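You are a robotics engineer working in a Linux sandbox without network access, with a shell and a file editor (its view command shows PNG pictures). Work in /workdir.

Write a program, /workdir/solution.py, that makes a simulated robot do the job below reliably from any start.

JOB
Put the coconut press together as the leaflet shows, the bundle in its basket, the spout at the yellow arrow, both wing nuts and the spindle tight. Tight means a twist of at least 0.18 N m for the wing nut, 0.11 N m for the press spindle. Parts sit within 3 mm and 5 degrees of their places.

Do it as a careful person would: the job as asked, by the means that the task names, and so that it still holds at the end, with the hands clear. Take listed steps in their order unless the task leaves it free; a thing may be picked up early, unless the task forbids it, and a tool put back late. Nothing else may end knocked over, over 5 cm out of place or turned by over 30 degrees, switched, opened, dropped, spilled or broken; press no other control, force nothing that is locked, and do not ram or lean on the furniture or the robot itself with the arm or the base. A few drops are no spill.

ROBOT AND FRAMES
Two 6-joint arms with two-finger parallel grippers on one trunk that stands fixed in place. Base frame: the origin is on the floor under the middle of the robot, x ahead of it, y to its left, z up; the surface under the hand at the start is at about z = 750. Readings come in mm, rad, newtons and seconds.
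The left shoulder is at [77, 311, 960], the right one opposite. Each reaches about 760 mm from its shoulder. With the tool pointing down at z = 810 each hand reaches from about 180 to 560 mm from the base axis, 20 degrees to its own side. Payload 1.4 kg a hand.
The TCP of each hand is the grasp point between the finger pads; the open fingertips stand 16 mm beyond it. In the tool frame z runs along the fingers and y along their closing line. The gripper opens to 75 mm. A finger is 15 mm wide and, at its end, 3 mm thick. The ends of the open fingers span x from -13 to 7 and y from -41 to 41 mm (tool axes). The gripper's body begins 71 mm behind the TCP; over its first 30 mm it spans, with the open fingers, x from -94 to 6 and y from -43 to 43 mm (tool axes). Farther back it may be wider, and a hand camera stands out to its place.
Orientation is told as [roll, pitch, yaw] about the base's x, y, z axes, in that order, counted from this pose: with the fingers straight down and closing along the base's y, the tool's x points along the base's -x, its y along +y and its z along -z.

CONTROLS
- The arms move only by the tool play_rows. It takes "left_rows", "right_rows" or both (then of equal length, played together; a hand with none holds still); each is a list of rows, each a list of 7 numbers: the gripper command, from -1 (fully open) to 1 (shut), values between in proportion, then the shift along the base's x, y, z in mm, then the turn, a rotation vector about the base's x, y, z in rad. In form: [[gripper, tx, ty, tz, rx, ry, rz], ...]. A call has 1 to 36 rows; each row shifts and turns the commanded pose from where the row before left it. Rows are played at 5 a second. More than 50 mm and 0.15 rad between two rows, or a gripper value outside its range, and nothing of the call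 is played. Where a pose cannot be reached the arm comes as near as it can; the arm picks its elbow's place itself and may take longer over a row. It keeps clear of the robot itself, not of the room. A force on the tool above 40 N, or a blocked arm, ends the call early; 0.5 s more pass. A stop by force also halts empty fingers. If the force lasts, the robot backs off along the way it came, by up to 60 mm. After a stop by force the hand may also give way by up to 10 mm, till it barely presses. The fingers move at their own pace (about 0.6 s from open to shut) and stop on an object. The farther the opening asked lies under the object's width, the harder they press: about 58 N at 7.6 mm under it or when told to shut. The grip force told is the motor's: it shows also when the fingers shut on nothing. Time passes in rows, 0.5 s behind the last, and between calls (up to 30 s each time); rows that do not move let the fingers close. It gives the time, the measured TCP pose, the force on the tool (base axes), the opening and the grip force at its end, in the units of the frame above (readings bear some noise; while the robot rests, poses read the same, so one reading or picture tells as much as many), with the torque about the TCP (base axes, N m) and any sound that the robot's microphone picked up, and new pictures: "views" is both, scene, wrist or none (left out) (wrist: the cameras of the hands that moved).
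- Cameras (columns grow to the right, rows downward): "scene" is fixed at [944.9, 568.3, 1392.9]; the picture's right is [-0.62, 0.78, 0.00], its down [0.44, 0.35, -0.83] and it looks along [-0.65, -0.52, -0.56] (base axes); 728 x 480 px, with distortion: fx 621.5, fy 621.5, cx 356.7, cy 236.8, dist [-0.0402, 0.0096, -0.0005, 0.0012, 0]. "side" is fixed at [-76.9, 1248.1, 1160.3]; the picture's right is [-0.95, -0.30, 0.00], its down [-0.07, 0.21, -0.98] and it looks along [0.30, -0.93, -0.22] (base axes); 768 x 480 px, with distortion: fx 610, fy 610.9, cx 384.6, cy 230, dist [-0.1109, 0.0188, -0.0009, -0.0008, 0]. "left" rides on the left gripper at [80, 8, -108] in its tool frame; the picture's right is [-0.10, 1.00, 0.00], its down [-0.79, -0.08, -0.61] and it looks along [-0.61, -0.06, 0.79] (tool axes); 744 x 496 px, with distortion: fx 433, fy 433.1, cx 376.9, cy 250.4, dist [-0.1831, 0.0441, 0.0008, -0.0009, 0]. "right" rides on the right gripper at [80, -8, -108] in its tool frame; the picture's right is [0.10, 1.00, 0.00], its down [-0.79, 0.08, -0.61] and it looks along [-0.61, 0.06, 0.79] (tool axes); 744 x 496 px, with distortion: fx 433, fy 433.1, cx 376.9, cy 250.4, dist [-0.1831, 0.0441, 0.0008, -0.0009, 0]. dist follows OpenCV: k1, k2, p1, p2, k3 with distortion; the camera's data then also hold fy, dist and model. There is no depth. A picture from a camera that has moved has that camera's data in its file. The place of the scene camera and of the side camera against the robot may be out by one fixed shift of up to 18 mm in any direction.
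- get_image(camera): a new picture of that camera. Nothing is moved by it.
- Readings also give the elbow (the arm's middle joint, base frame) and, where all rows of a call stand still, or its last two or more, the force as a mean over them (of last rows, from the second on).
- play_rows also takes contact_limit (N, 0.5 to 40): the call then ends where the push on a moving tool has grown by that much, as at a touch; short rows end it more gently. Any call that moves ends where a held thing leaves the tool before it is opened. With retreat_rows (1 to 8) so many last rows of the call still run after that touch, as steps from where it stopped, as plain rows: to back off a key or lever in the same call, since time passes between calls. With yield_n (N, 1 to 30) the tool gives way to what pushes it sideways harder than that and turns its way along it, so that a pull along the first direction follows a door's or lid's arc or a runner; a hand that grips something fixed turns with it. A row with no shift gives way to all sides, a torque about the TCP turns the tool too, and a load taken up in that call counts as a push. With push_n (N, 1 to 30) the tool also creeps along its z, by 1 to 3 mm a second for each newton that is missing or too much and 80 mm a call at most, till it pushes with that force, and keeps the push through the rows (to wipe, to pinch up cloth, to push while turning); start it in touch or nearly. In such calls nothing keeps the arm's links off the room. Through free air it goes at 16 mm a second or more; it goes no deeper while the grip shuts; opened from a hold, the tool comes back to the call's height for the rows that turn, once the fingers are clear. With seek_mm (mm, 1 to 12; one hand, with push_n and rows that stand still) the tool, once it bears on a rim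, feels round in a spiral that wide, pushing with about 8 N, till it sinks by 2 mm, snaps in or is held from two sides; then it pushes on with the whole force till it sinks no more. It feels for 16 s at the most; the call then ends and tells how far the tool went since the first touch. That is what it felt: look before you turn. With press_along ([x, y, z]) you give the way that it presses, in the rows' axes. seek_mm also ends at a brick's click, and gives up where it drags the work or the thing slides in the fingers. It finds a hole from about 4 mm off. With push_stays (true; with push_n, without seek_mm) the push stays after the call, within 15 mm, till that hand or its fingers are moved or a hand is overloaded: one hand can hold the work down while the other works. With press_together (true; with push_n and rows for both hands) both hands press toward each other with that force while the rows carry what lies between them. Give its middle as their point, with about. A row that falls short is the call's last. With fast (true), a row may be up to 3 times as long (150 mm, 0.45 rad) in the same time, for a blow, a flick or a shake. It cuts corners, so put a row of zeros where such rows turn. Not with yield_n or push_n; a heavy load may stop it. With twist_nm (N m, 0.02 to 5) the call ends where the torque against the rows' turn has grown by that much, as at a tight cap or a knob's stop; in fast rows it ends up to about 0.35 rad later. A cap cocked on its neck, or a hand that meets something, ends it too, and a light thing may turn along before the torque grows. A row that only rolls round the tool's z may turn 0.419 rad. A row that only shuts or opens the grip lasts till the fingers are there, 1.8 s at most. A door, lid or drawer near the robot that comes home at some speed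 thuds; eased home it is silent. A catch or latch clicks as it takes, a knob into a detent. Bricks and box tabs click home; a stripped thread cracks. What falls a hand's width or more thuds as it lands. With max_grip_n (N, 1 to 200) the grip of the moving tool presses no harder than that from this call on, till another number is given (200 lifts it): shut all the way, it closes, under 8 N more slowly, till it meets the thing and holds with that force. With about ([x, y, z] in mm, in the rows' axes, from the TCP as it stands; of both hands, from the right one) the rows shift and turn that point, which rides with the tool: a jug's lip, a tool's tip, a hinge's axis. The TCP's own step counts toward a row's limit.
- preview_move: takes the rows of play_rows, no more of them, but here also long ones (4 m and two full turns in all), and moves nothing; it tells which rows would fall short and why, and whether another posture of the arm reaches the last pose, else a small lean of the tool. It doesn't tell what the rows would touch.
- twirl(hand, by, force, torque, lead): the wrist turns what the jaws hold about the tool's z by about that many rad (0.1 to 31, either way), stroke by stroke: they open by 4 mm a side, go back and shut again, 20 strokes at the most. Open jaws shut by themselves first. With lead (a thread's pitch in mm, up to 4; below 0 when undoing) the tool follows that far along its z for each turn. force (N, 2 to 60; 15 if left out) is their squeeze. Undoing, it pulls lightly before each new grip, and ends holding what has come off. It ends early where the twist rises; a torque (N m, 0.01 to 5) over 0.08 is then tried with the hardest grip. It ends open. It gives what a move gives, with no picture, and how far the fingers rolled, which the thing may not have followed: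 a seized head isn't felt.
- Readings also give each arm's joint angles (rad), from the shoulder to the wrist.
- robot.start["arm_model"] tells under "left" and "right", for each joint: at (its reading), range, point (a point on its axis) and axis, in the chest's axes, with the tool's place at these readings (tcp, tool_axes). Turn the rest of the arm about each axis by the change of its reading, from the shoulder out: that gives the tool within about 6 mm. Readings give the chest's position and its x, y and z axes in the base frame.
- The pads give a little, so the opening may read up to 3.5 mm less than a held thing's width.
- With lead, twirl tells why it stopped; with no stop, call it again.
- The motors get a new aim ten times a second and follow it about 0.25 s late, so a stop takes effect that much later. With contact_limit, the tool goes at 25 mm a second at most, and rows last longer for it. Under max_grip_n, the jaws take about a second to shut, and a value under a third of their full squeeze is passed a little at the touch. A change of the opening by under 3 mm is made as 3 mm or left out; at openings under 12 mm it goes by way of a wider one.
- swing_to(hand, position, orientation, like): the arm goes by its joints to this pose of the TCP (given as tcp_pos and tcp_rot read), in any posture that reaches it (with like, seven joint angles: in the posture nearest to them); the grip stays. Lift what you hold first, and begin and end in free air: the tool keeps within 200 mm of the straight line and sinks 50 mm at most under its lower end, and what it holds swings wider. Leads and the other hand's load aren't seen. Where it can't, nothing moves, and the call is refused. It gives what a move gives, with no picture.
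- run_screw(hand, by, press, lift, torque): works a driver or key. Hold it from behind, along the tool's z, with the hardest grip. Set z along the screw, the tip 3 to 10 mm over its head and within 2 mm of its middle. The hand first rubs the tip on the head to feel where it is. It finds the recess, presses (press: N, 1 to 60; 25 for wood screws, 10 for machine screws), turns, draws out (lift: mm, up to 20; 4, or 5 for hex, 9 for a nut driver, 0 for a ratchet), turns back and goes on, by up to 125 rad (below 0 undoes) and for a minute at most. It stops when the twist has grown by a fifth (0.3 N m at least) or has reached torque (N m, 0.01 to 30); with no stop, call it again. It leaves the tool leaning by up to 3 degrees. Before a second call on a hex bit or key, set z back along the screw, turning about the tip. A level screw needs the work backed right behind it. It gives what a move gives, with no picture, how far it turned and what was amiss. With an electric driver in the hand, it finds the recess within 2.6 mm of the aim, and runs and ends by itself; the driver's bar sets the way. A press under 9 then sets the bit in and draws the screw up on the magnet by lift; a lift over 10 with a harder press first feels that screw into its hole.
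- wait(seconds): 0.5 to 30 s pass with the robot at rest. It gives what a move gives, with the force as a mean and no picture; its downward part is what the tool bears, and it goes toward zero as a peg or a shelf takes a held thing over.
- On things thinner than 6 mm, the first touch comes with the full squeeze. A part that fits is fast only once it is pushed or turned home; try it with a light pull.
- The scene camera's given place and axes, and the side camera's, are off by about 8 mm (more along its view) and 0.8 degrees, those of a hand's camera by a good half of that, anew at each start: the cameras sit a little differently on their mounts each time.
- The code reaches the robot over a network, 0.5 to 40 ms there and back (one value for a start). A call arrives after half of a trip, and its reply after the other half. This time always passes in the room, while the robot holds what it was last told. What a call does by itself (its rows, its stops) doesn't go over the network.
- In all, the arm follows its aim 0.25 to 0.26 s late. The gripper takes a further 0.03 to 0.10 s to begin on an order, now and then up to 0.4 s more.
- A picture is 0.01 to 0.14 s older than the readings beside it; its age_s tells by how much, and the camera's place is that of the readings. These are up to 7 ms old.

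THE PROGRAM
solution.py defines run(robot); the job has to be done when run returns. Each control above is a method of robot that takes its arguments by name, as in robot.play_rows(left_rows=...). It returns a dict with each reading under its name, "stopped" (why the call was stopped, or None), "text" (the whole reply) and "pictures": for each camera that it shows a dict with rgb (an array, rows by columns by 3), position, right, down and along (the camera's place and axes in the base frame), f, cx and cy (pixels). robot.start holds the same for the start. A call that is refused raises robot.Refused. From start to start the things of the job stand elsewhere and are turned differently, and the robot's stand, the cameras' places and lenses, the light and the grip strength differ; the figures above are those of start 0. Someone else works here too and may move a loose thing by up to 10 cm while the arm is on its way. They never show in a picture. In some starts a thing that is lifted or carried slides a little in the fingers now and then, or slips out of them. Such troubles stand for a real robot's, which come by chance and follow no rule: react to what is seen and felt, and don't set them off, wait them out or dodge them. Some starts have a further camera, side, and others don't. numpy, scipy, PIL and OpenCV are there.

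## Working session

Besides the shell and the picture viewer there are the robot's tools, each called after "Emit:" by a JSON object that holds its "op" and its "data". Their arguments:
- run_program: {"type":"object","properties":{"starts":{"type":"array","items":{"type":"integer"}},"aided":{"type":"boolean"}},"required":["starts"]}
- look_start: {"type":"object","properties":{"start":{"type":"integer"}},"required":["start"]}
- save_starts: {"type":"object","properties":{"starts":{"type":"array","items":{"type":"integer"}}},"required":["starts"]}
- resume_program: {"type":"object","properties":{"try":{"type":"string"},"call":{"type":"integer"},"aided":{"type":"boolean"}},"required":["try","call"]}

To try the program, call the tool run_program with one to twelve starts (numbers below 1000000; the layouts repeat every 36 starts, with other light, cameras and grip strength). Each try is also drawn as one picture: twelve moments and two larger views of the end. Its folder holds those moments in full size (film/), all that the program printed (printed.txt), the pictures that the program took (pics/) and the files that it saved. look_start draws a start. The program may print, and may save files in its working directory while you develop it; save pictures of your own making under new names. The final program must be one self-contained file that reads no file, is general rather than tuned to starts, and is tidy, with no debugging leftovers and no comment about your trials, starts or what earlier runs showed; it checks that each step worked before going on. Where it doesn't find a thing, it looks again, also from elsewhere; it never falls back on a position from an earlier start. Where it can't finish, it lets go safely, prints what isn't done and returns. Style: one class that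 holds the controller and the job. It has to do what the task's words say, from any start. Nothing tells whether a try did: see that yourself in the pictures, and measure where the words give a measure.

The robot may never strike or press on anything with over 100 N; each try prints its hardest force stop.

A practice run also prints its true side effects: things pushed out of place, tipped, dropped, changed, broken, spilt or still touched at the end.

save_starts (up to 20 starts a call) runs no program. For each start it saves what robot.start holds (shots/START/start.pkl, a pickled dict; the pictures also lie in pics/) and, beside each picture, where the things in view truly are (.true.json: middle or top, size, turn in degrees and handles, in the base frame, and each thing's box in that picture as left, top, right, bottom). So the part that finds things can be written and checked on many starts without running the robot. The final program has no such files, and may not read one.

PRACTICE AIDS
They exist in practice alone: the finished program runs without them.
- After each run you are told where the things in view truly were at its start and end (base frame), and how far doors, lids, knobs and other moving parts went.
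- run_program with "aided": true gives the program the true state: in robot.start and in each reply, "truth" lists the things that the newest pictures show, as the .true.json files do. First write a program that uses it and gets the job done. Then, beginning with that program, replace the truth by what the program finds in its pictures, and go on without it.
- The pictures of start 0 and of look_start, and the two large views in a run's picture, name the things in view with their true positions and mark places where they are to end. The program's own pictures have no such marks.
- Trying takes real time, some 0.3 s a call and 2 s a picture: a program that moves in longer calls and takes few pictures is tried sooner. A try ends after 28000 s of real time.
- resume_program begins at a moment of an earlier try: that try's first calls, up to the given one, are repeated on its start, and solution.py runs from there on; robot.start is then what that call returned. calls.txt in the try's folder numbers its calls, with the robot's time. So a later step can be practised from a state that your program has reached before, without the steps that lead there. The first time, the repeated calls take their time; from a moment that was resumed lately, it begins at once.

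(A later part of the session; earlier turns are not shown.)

View /workdir/tmp/a.png

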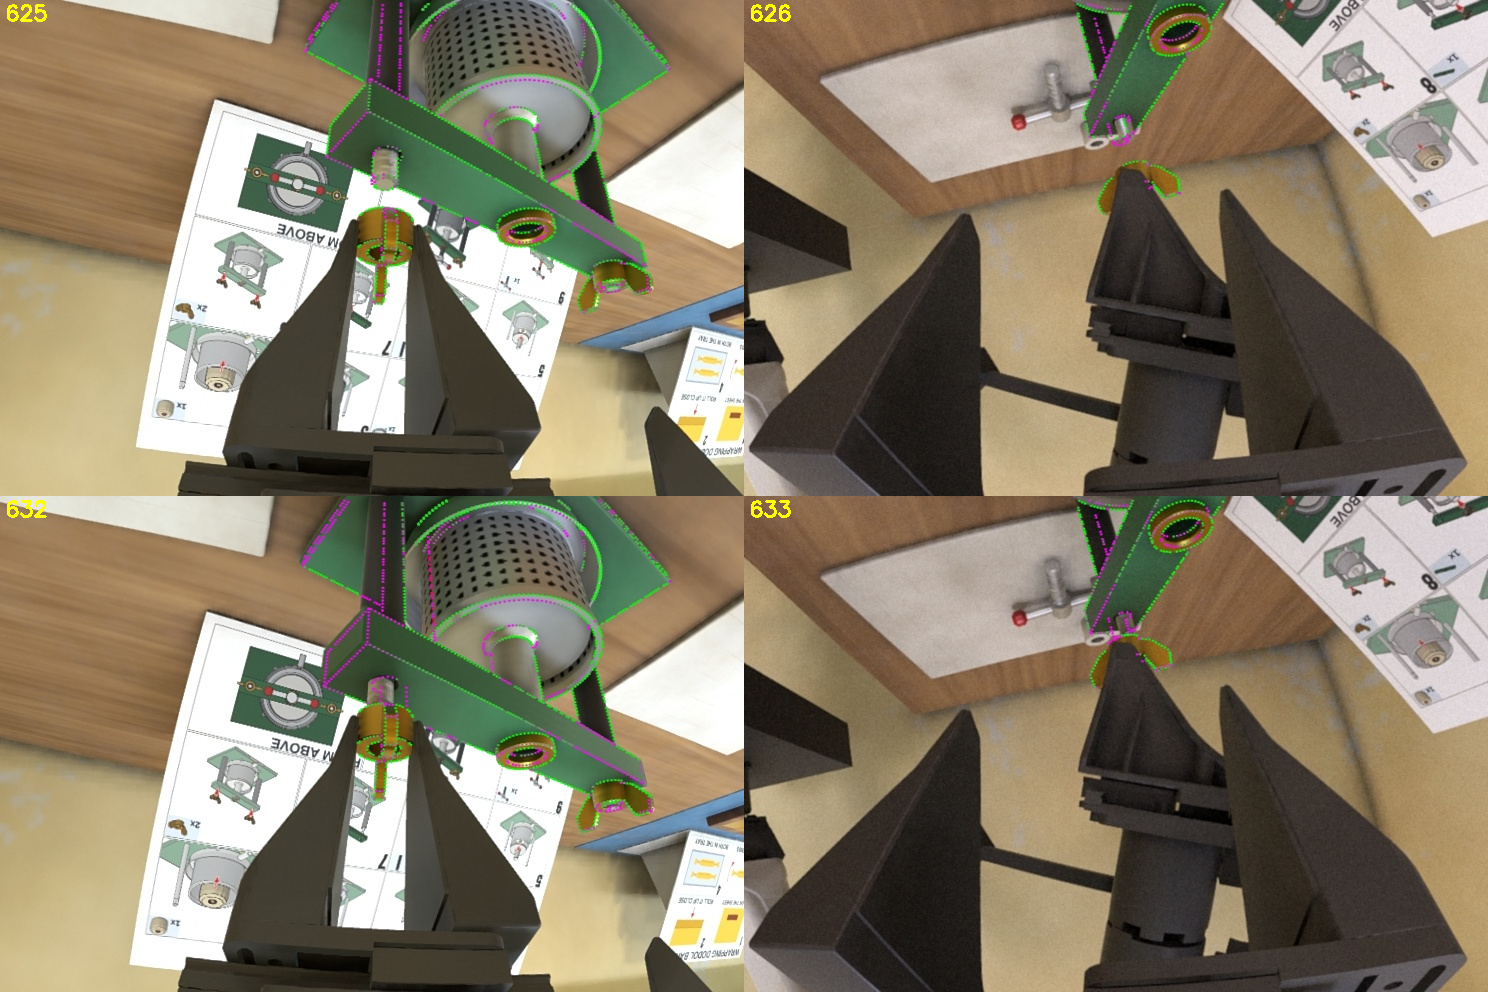

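```bash
cd /workdir; tools/si 026 bundle | cut -c1-170; f(){ grep -E "take|put_down|lose|set_in|plan_grip|TEXT|=====|NEW" runs/026_start$1/log.txt | awk -v a=$2 -v b=$3 '$1>=a && $1<=b' | sed 's/cpu.*//; s/F\[[^]]*\] M\[[^]]*\]//' | cut -c1-140 | head -$4; echo; }; f 31 31 300 30; f 28 86 100 9;  f 28 689 712 9
```

```text
1 ok    H(-0.5 0.5) H(0.1 -0.5) -0.3,-1.3,26.2/4N -0.3,-1.3,25.9/9N -0.1,-1.2,25.8/11N -0.0,-1.2,25.4/13N 0.1,-1.0,25.3/14N => -0.4 2.1 26.4 l3.2
10 ok    H(-0.1 0.4) H(0.7 0.3) 1.5,0.3,24.5/2N => 1.0 0.5 24.9 l0.4
25 ok    H(-0.4 -0.2) H(0.4 -0.0) 1.4,-1.0,24.9/3N => 0.5 -2.1 27.0 l0.3
26 ok    H(0.2 0.8) H(-0.1 0.7) 0.0,-0.2,24.9/3N => -0.1 0.8 26.0 l0.5
28 ok    H(-0.7 -0.6) H(-0.1 0.0) -0.1,0.1,24.5/3N => 0.2 -0.2 25.9 l1.1
29 ok    H(0.2 0.8) H(-0.3 0.3) 0.1,0.6,25.4/4N -0.1,0.5,25.1/6N -0.1,0.4,25.0/9N => -0.2 0.6 26.8 l1.6
30 HELD  H(-0.5 -0.9) H(-0.4 0.8) -0.2,0.6,27.1/4N -0.0,0.2,26.6/6N 0.4,0.1,26.3/8N 3.3,0.0,25.6/9N 3.8,-0.0,25.2/11N 
30 ok    H(0.4 0.6) H(0.8 0.2) 0.1,-0.3,24.9/3N => 0.3 -0.4 25.0 l0.7
31 ok    H(-0.4 0.4) H(-0.8 0.3) -0.6,-0.2,25.6/3N -0.4,0.2,25.4/5N -0.5,0.8,25.3/9N -0.3,1.2,25.0/10N 0.1,2.1,24.8/11N => 0.0 -1.5 28.9 l0.1
31 HELD  H(-0.5 -0.2) H(-0.1 -0.7) 1.7,-0.9,25.8/2N 3.5,-1.2,23.5/3N 
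31 HELD  H(0.1 -0.8) H(0.0 0.7) 1.5,0.5,27.2/2N 5.0,-0.6,24.3/2N 
31 HELD  H(-0.5 0.4) H(0.4 0.5) 0.3,-0.6,25.0/1N 2.4,0.4,23.1/3N 
31 HELD  H(0.2 0.5) H(-0.0 -0.2) 3.0,-2.1,24.6/3N 
31 ok    H(0.4 -0.5) H(0.2 0.2) -0.8,0.0,23.2/4N => 0.2 1.0 24.3 l2.2
32 ok    H(-0.4 -0.2) H(-0.7 0.2) -0.5,-0.1,24.5/4N => 0.0 -1.3 25.5 l1.2
33 ok    H(0.7 0.7) H(-0.4 -0.5) -2.1,-0.6,25.3/3N -2.2,-0.5,25.0/4N -2.7,-0.5,24.6/7N => -3.7 0.6 25.8 l1.7
34 ok    H(-0.3 -0.5) H(0.3 -0.3) 0.2,-0.3,23.3/2N => 1.7 -0.7 23.8 l1.3
35 ok    H(-0.4 0.5) H(-0.1 0.6) 0.8,1.4,25.8/3N 1.1,1.6,25.3/3N 0.9,1.4,25.0/7N => -0.5 0.5 24.7 l2.9
  32   88.2 plan_grip base => right m0.97 tcp[-87.   0. 115.] z[ 0.2   0.03 -0.98] x[-0.97 -0.16 -0.21] stopNone 
  38   97.5 take right base => (True, ' o9.8', '[0.1 0.7 1.2 -0.4 0.0 0.1]') 
  48  120.6 plan_grip pan => left m0.39 tcp[-29.  57.  25.] z[ 0.45 -0.12 -0.88] x[-0.69  0.58 -0.43] stopNone 
  54  129.1 take left pan => (True, ' o3.8', '[1.2 -2.2 1.9 0.6 -0.2 -0.1]') 
  82  170.5 set_in left pan => ('HELD', '[-1.0 -0.6 29.2 -] y-0.2 l0.3') 
  99  189.4 set_in left pan => ('released', '[0.4 -1.0 16.0 ] y-0.8 l0.5') 
  99  189.4 ===== basket
 102  199.2 plan_grip base => right m0.97 tcp[-87.   0. 115.] z[ 0.2   0.04 -0.98] x[-0.96 -0.21 -0.21] stopNone 
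 108  211.2 take right base => (True, ' o9.8', '[0.3 -0.4 0.4 0.1 -0.0 0.1]') 
 115  223.3 lose base => [([509.0, -77.0, 830.0], 0)] 
 155  302.2   NEW r base True m0.78 w245 t0.33 [-0.0 0.8 -0.6 -0.2 0.3 0.3] -> [519.3 -81.3 750. ] y11.7 l0.0
 160  314.0 plan_grip basket => right m0.98 tcp[35. 32. 69.] z[ 0.16  0.   -0.99] x[-0.77  0.62 -0.12] stopNone 
 166  325.9 take right basket => (True, ' o4.5', '[-0.5 0.4 -2.9 -0.2 0.3 0.3]') 
 204  376.8 set_in right basket => ('HELD', '[-2.2 -0.7 47.5 -] y-149.8 l1.0') 
 221  391.3 set_in right basket => ('released', '[1.3 -1.1 20.3 0] y-149.5 l0.1') 
 221  391.3 ===== bundle
 224  399.2 lose base => [([509.0, -77.0, 830.0], 0)] 
 226  403.8   NEW r base True m0.72 w378 t0.36 [-0.9 -1.7 1.8 -0.1 0.0 0.3] -> [521.  -79.9 750. ] y12.0 l0.0
 228  407.9 plan_grip base => right m0.97 tcp[-87.   0. 115.] z[ 0.2   0.04 -0.98] x[-0.96 -0.2  -0.21] stopNone 
 234  420.4 take right base => (True, ' o9.4', '[1.3 -0.1 -0.1 0.0 0.2 0.3]') 
 244  444.3 plan_grip bundle => left m0.15 tcp[-2.  0. 43.] z[ 0.    0.04 -1.  ] x[-0.96 -0.29 -0.01] stop[389. 138. 758.] 
 249  464.4 take left bundle => (True, ' o54.9', '[-1.2 1.3 -1.6 0.7 -0.7 -0.1]') 
 258  478.5 put_down left => None 
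 260  480.4 plan_grip bundle => right m0.27 tcp[ 3.  1. 53.] z[ 0.03  0.41 -0.91] x[-0.06 -0.91 -0.41] stopNone 
 267  498.4 take right bundle => (True, ' o54.9', '[1.5 1.5 -1.5 -0.2 0.3 0.2]') 

  88  182.1 plan_grip bundle => left m0.28 tcp[-1. -1. 51.] z[ 0.04 -0.18 -0.98] x[-0.11  0.98 -0.19] stopNone 
  93  195.1 take left bundle => (True, ' o55.4', '[1.5 -0.3 -1.7 0.7 -0.3 0.1]') 
  94  198.1 TEXT play_rows stopped in row 7 (left hand): the held thing left the tool; the commanded pose is now the measured one
  94  198.1 lose bundle => [([351.0, 360.0, 784.0], 0)] 
  96  200.7   NEW l bundle True m0.71 w131 t0.90 [1.0 4.4 3.2 4.3 -2.0 0.0] -> [353.8 368.5 756.3] y35.6 l4.5
  98  203.1 plan_grip bundle => left m0.29 tcp[ 0.  1. 51.] z[ 0.02 -0.19 -0.98] x[-0.1   0.98 -0.19] stopNone 

 691 1134.0 plan_grip spindle => right m0.03 tcp[-0. 10. 31.] z[ 0.13  0.11 -0.99] x[-0.95 -0.27 -0.16] stop[ 328. -192.  766.] 
 696 1143.2 take right spindle => (True, ' o15.0', '[1.2 -1.1 -1.1 0.3 1.1 0.4]') 
 699 1147.6 TEXT play_rows stopped in row 6 (right hand): the held thing left the tool; the commanded pose is now the measured one
 699 1147.6 lose spindle => [([481.0, -255.0, 769.0], 86)] 
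 701 1149.5   NEW r spindle True m0.62 w176 t0.74 [0.6 -0.4 1.2 4.7 1.1 0.6] -> [ 445.5 -265.8  764.7] y110.0 l85.3
 703 1152.4 plan_grip spindle => right m0.15 tcp[-26.  10.  70.] z[ 0.05  0.07 -1.  ] x[-0.33  0.94  0.05] stopNone 
 708 1161.0 take right spindle => (True, ' o9.2', '[-0.9 -0.2 -1.6 0.4 -0.4 -0.1]') 
```

```bash
cd /workdir; grep -E "see . base|take.*base|TRUTH" runs/026_start31/log.txt | awk '($1>=32 && $1<=47)||($1>=99&&$1<=116)||($1>=220&&$1<=243)' | cut -c1-125 | head -40; tools/vw 026_start31 102 115 224 226
```

```text
  32   88.2  see r base True m0.70 w382 t0.54 [0.7 1.5 -1.5 0.1 -0.1 0.1] -> [563.  -69.2 750. ] y9.3 l0.0
  34   92.4  see r base True m0.67 w363 t0.55 [-0.8 -1.5 0.8 -0.2 0.0 -0.1] -> [562.8 -70.7 750. ] y9.3 l0.0
  36   94.4  see r base True m0.65 w360 t0.57 [0.7 -2.2 0.5 0.0 0.1 -0.3] -> [563.6 -72.6 750. ] y9.0 l0.0
  38   97.5 take right base => (True, 'F[-2.4 -2.2 -0.4] M[ 0.08 -0.07  0.03] o9.8', '[0.1 0.7 1.2 -0.4 0.0 0.1]') cpu0.4
  45  111.0  see r base True m0.77 w378 t0.56 [-24.9 14.9 0.5 0.1 0.1 10.5] -> [518.6 -81.2 750. ] y12.0 l0.0
  99  189.4  see r base True m0.60 w360 t0.33 [-0.1 -0.5 0.2 0.1 -0.0 -0.0] -> [516.6 -76.9 750. ] y12.4 l0.0
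  99  189.4 TRUTH [510.0, -77.0, 830.0] 12.0 pan[ 1 -13 27] y-1 t0
 102  199.2  see r base True m0.62 w362 t0.23 [-0.5 -1.1 -0.6 -0.1 0.1 -0.4] -> [517.7 -80.1 750.1] y12.3 l0.0
 104  206.1  see r base True m0.66 w344 t0.16 [1.4 -0.8 -0.5 -0.0 0.2 -0.3] -> [516.7 -81.  750.1] y12.4 l0.0
 106  208.2  see r base True m0.60 w337 t0.23 [2.2 -1.1 -0.7 0.0 0.2 -0.2] -> [518.5 -82.  750.1] y12.2 l0.0
 108  211.2 take right base => (True, 'F[-1.6 -1.3 -0.6] M[-0.03 -0.08  0.  ] o9.8', '[0.3 -0.4 0.4 0.1 -0.0 0.1]') cpu0.4
 115  223.3  see r base False m0.18 w336 t0.00 [0.3 -1.6 2.4 0.0 -0.1 -0.1] -> [520.2 -80.6 750. ] y5.4 l0.0
 220  391.3  see l base True m0.64 w360 t0.00 [0.2 0.7 0.7 0.0 -0.0 -0.0] -> [519.7 -82.3 750. ] y11.4 l0.1
 221  391.3  see r base True m0.60 w212 t0.03 [-1.3 2.2 0.2 -0.0 0.1 0.3] -> [518.5 -80.2 750. ] y11.7 l0.1
 221  391.3 TRUTH [509.0, -77.0, 830.0] 11.0 pan[ 0 -13 27] y-1 t0 basket[ 1 -1 56] y24 t0
 224  399.2  see r base False m0.32 w321 t0.00 [0.2 -3.8 -1.1 0.3 -0.1 -0.5] -> [523.4 -78.5 750. ] y8.5 l0.1
 228  407.9  see r base True m0.64 w294 t0.04 [0.3 0.7 -0.5 0.0 0.4 -2.6] -> [520. -82. 750.] y11.8 l0.0
 230  415.0  see r base True m0.50 w335 t0.02 [-1.8 -4.3 -1.2 0.1 -0.1 1.8] -> [526. -80. 750.] y11.7 l0.0
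 232  417.2  see r base True m0.48 w332 t0.03 [0.4 0.5 -0.2 0.1 -0.1 -0.0] -> [526.1 -79.7 750. ] y11.6 l0.0
 234  420.4 take right base => (True, 'F[0.6 0.3 0.3] M[0.01 0.05 0.02] o9.4', '[1.3 -0.1 -0.1 0.0 0.2 0.3]') cpu0.4
 241  433.7  see r base True m0.61 w298 t0.20 [1.3 0.7 -1.2 -0.2 0.5 -2.9] -> [519.2 -82.2 750. ] y12.2 l0.0
```

View /workdir/tmp/a.png

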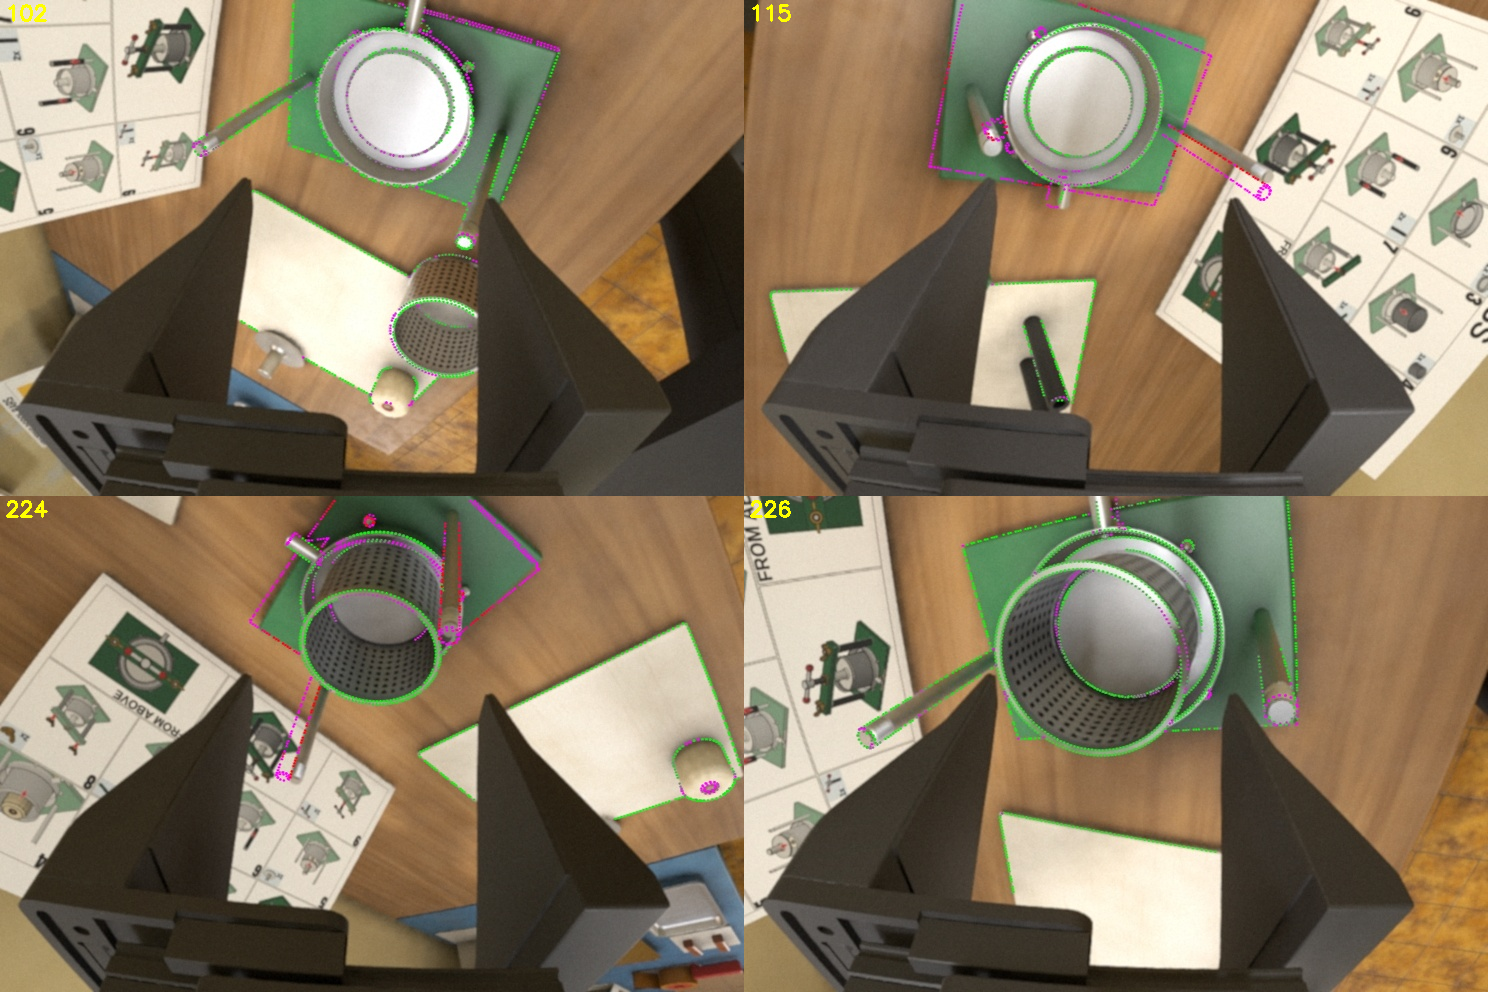

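```bash
cd /workdir; cat > tools/sc <<'EOF'
#!/usr/bin/env python3
import sys,re,glob
for d in sorted(glob.glob('/workdir/runs/'+sys.argv[1]+'*')):
    g=[0,0];tq=[];ang=[];z='';ft=0;last=''
    for l in open(d+'/log.txt'):
        if ' regrip ' in l: g['=> True' in l]+=1;z=re.findall(r'\[(.*?)\]',l)[1].split()[2];last=' '.join(l.split('=>')[1].split()[1:6]);tq=[];h=l.split()[3][0]
        elif 'torque_on' in l: tq.append(l.split('=>')[1].split()[0][1:])
        elif ' stroke ' in l: ang.append(int(l.split('=>')[1].split()[1]))
        elif ' tighten ' in l and 'False' in l: ft+=1
        elif ' screw ' in l:
            print(d.split('start')[1],l.split()[3][:3],h,l.split('=>')[1].split()[0][0],'ok%d no%d ft%d'%(g[1],g[0],ft),'ang%d'%(sum(ang)/max(1,len(ang))),'z',z,last,' '.join(tq[-7:]));g=[0,0];ang=[];ft=0
EOF
chmod +x tools/sc; tools/sc 026; grep -h TRUTH runs/026_start{25,28,29,33}/log.txt | grep nut | sed -E 's/(pan|tube|basket|bundle|plate|beam)\[[^]]*\] y[-0-9]* t[0-9]* ?//g' | cut -c1-170
```

```text
10 fir r T ok28 no0 ft2 ang79 z 147.0 yaw 90 lean 41 o48.4 .29 .41 .41 .50
10 sec r T ok17 no0 ft1 ang137 z 147.9 yaw 180 lean 11 o18.9 .21 .31 .39 .45
10 spi l T ok20 no1 ft1 ang96 z 131.4 yaw -15 lean 47 o22.3 .56
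25 fir l T ok25 no0 ft2 ang98 z 147.0 yaw -15 lean 41 o19.8 .33 .27 .21 .17 .28 .39 .53
25 sec r T ok13 no0 ft0 ang177 z 147.8 yaw -0 lean 11 o19.2 .25 .30 .33 .47 .45
25 spi r T ok15 no0 ft0 ang122 z 131.5 yaw 15 lean 47 o22.4 .25 .20 .16 .48
26 fir l T ok12 no0 ft0 ang183 z 147.9 yaw -0 lean 11 o18.9 .10 .16 .17 .18 .35 .43 .52
28 fir r T ok30 no5 ft4 ang85 z 146.8 yaw -90 lean 41 o48.4 .27 .51 .63
28 sec l T ok13 no0 ft0 ang178 z 147.2 yaw -0 lean 11 o18.9 .21 .30 .37 .43 .50
28 spi l T ok16 no0 ft0 ang116 z 130.9 yaw 135 lean 54 o22.9 .55
29 fir r T ok13 no0 ft0 ang173 z 147.7 yaw 180 lean 11 o19.0 .17 .28 .32 .39 .46
29 sec l T ok27 no0 ft4 ang91 z 147.0 yaw -90 lean 34 o48.6 .41 .54
29 spi l T ok15 no0 ft0 ang124 z 131.2 yaw -45 lean 41 o22.8 .16 .20 .25 .33 .54
30 fir r T ok24 no1 ft1 ang97 z 146.4 yaw -15 lean 23 o19.7 .29 .20 .18 .08 .13 .35 .52
30 sec r T ok25 no0 ft2 ang102 z 147.1 yaw 152 lean 23 o19.5 .25 .41 .54
30 spi l T ok20 no1 ft0 ang95 z 130.2 yaw 45 lean 47 o22.9 .56
31 fir r T ok31 no0 ft2 ang71 z 147.1 yaw -90 lean 41 o48.6 .16 .19 .30 .50 .48
31 sec r T ok14 no0 ft0 ang163 z 147.8 yaw -0 lean 11 o18.9 .28 .39 .39 .49
31 spi r T ok20 no0 ft0 ang91 z 130.8 yaw 45 lean 54 o22.8 .42 .53
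33 fir l T ok29 no6 ft7 ang86 z 146.9 yaw -28 lean 23 o19.5 .25 .49 .65
33 sec r T ok32 no7 ft8 ang82 z 146.9 yaw -28 lean 34 o19.5 .28 .55 .68
33 spi r T ok16 no0 ft0 ang114 z 131.4 yaw -45 lean 54 o22.8 .16 .14 .45 .60
34 fir l T ok25 no0 ft1 ang94 z 146.9 yaw 152 lean 54 o19.8 .28 .65
34 sec r T ok25 no0 ft2 ang90 z 147.0 yaw 180 lean 34 o18.8 .39 .37 .46 .54
34 spi r T ok20 no0 ft0 ang92 z 130.4 yaw 45 lean 47 o22.4 .22 .30 .23 .40 .58
35 fir r T ok14 no0 ft2 ang180 z 147.5 yaw 180 lean 11 o19.0 .30 .47 .54
35 sec r T ok25 no0 ft4 ang89 z 147.2 yaw 152 lean 34 o19.7 .22 .29 .36 .45 .44
35 spi r T ok15 no0 ft0 ang121 z 131.8 yaw -45 lean 41 o22.4 .56 .51
 595  939.4 TRUTH [400.0, 4.0, 830.0] 21.0 nut[ 86 0 159] y126 t0 
 720 1171.8 TRUTH [400.0, 4.0, 830.0] 21.0 nut[-85 0 159] y40 t0 nut[ 86 0 159] y126 t0 
 849 1377.0 TRUTH [400.0, 4.0, 830.0] 21.0 spindle[ 0 0 169] y120 t0 nut[-85 0 159] y40 t0 nut[ 86 0 159] y126 t0 
 566  902.3 TRUTH [439.0, 22.0, 830.0] -24.0 nut[ 85 1 159] y-178 t0
 688 1127.9 TRUTH [439.0, 22.0, 830.0] -24.0 nut[ 85 1 159] y-178 t0 nut[-85 0 159] y8 t0
 839 1377.9 TRUTH [439.0, 22.0, 830.0] -24.0 spindle[ 0 1 169] y179 t0 nut[ 85 1 159] y-177 t0 nut[-85 0 159] y8 t0
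 417  689.9 TRUTH [394.0, 10.0, 830.0] -170.0 nut[ 85 0 159] y11 t0 
 649 1071.2 TRUTH [394.0, 10.0, 830.0] -170.0 nut[-85 1 159] y66 t0 nut[ 85 0 159] y11 t0 
 798 1311.4 TRUTH [394.0, 10.0, 830.0] -170.0 nut[-85 1 159] y66 t0 nut[ 85 0 159] y11 t0 spindle[ -1 0 169] y-30 t0 
 587  933.2 TRUTH [442.0, -59.0, 830.0] 125.0 nut[ 85 -1 159] y124 t0 
 873 1386.1 TRUTH [442.0, -59.0, 830.0] 124.0 nut[-85 -1 159] y0 t0 nut[ 85 1 159] y125 t0 
1011 1618.2 TRUTH [442.0, -59.0, 830.0] 124.0 nut[-85 -1 159] y0 t0 nut[ 85 1 159] y125 t0 spindle[ 0 0 169] y60 t0 
```

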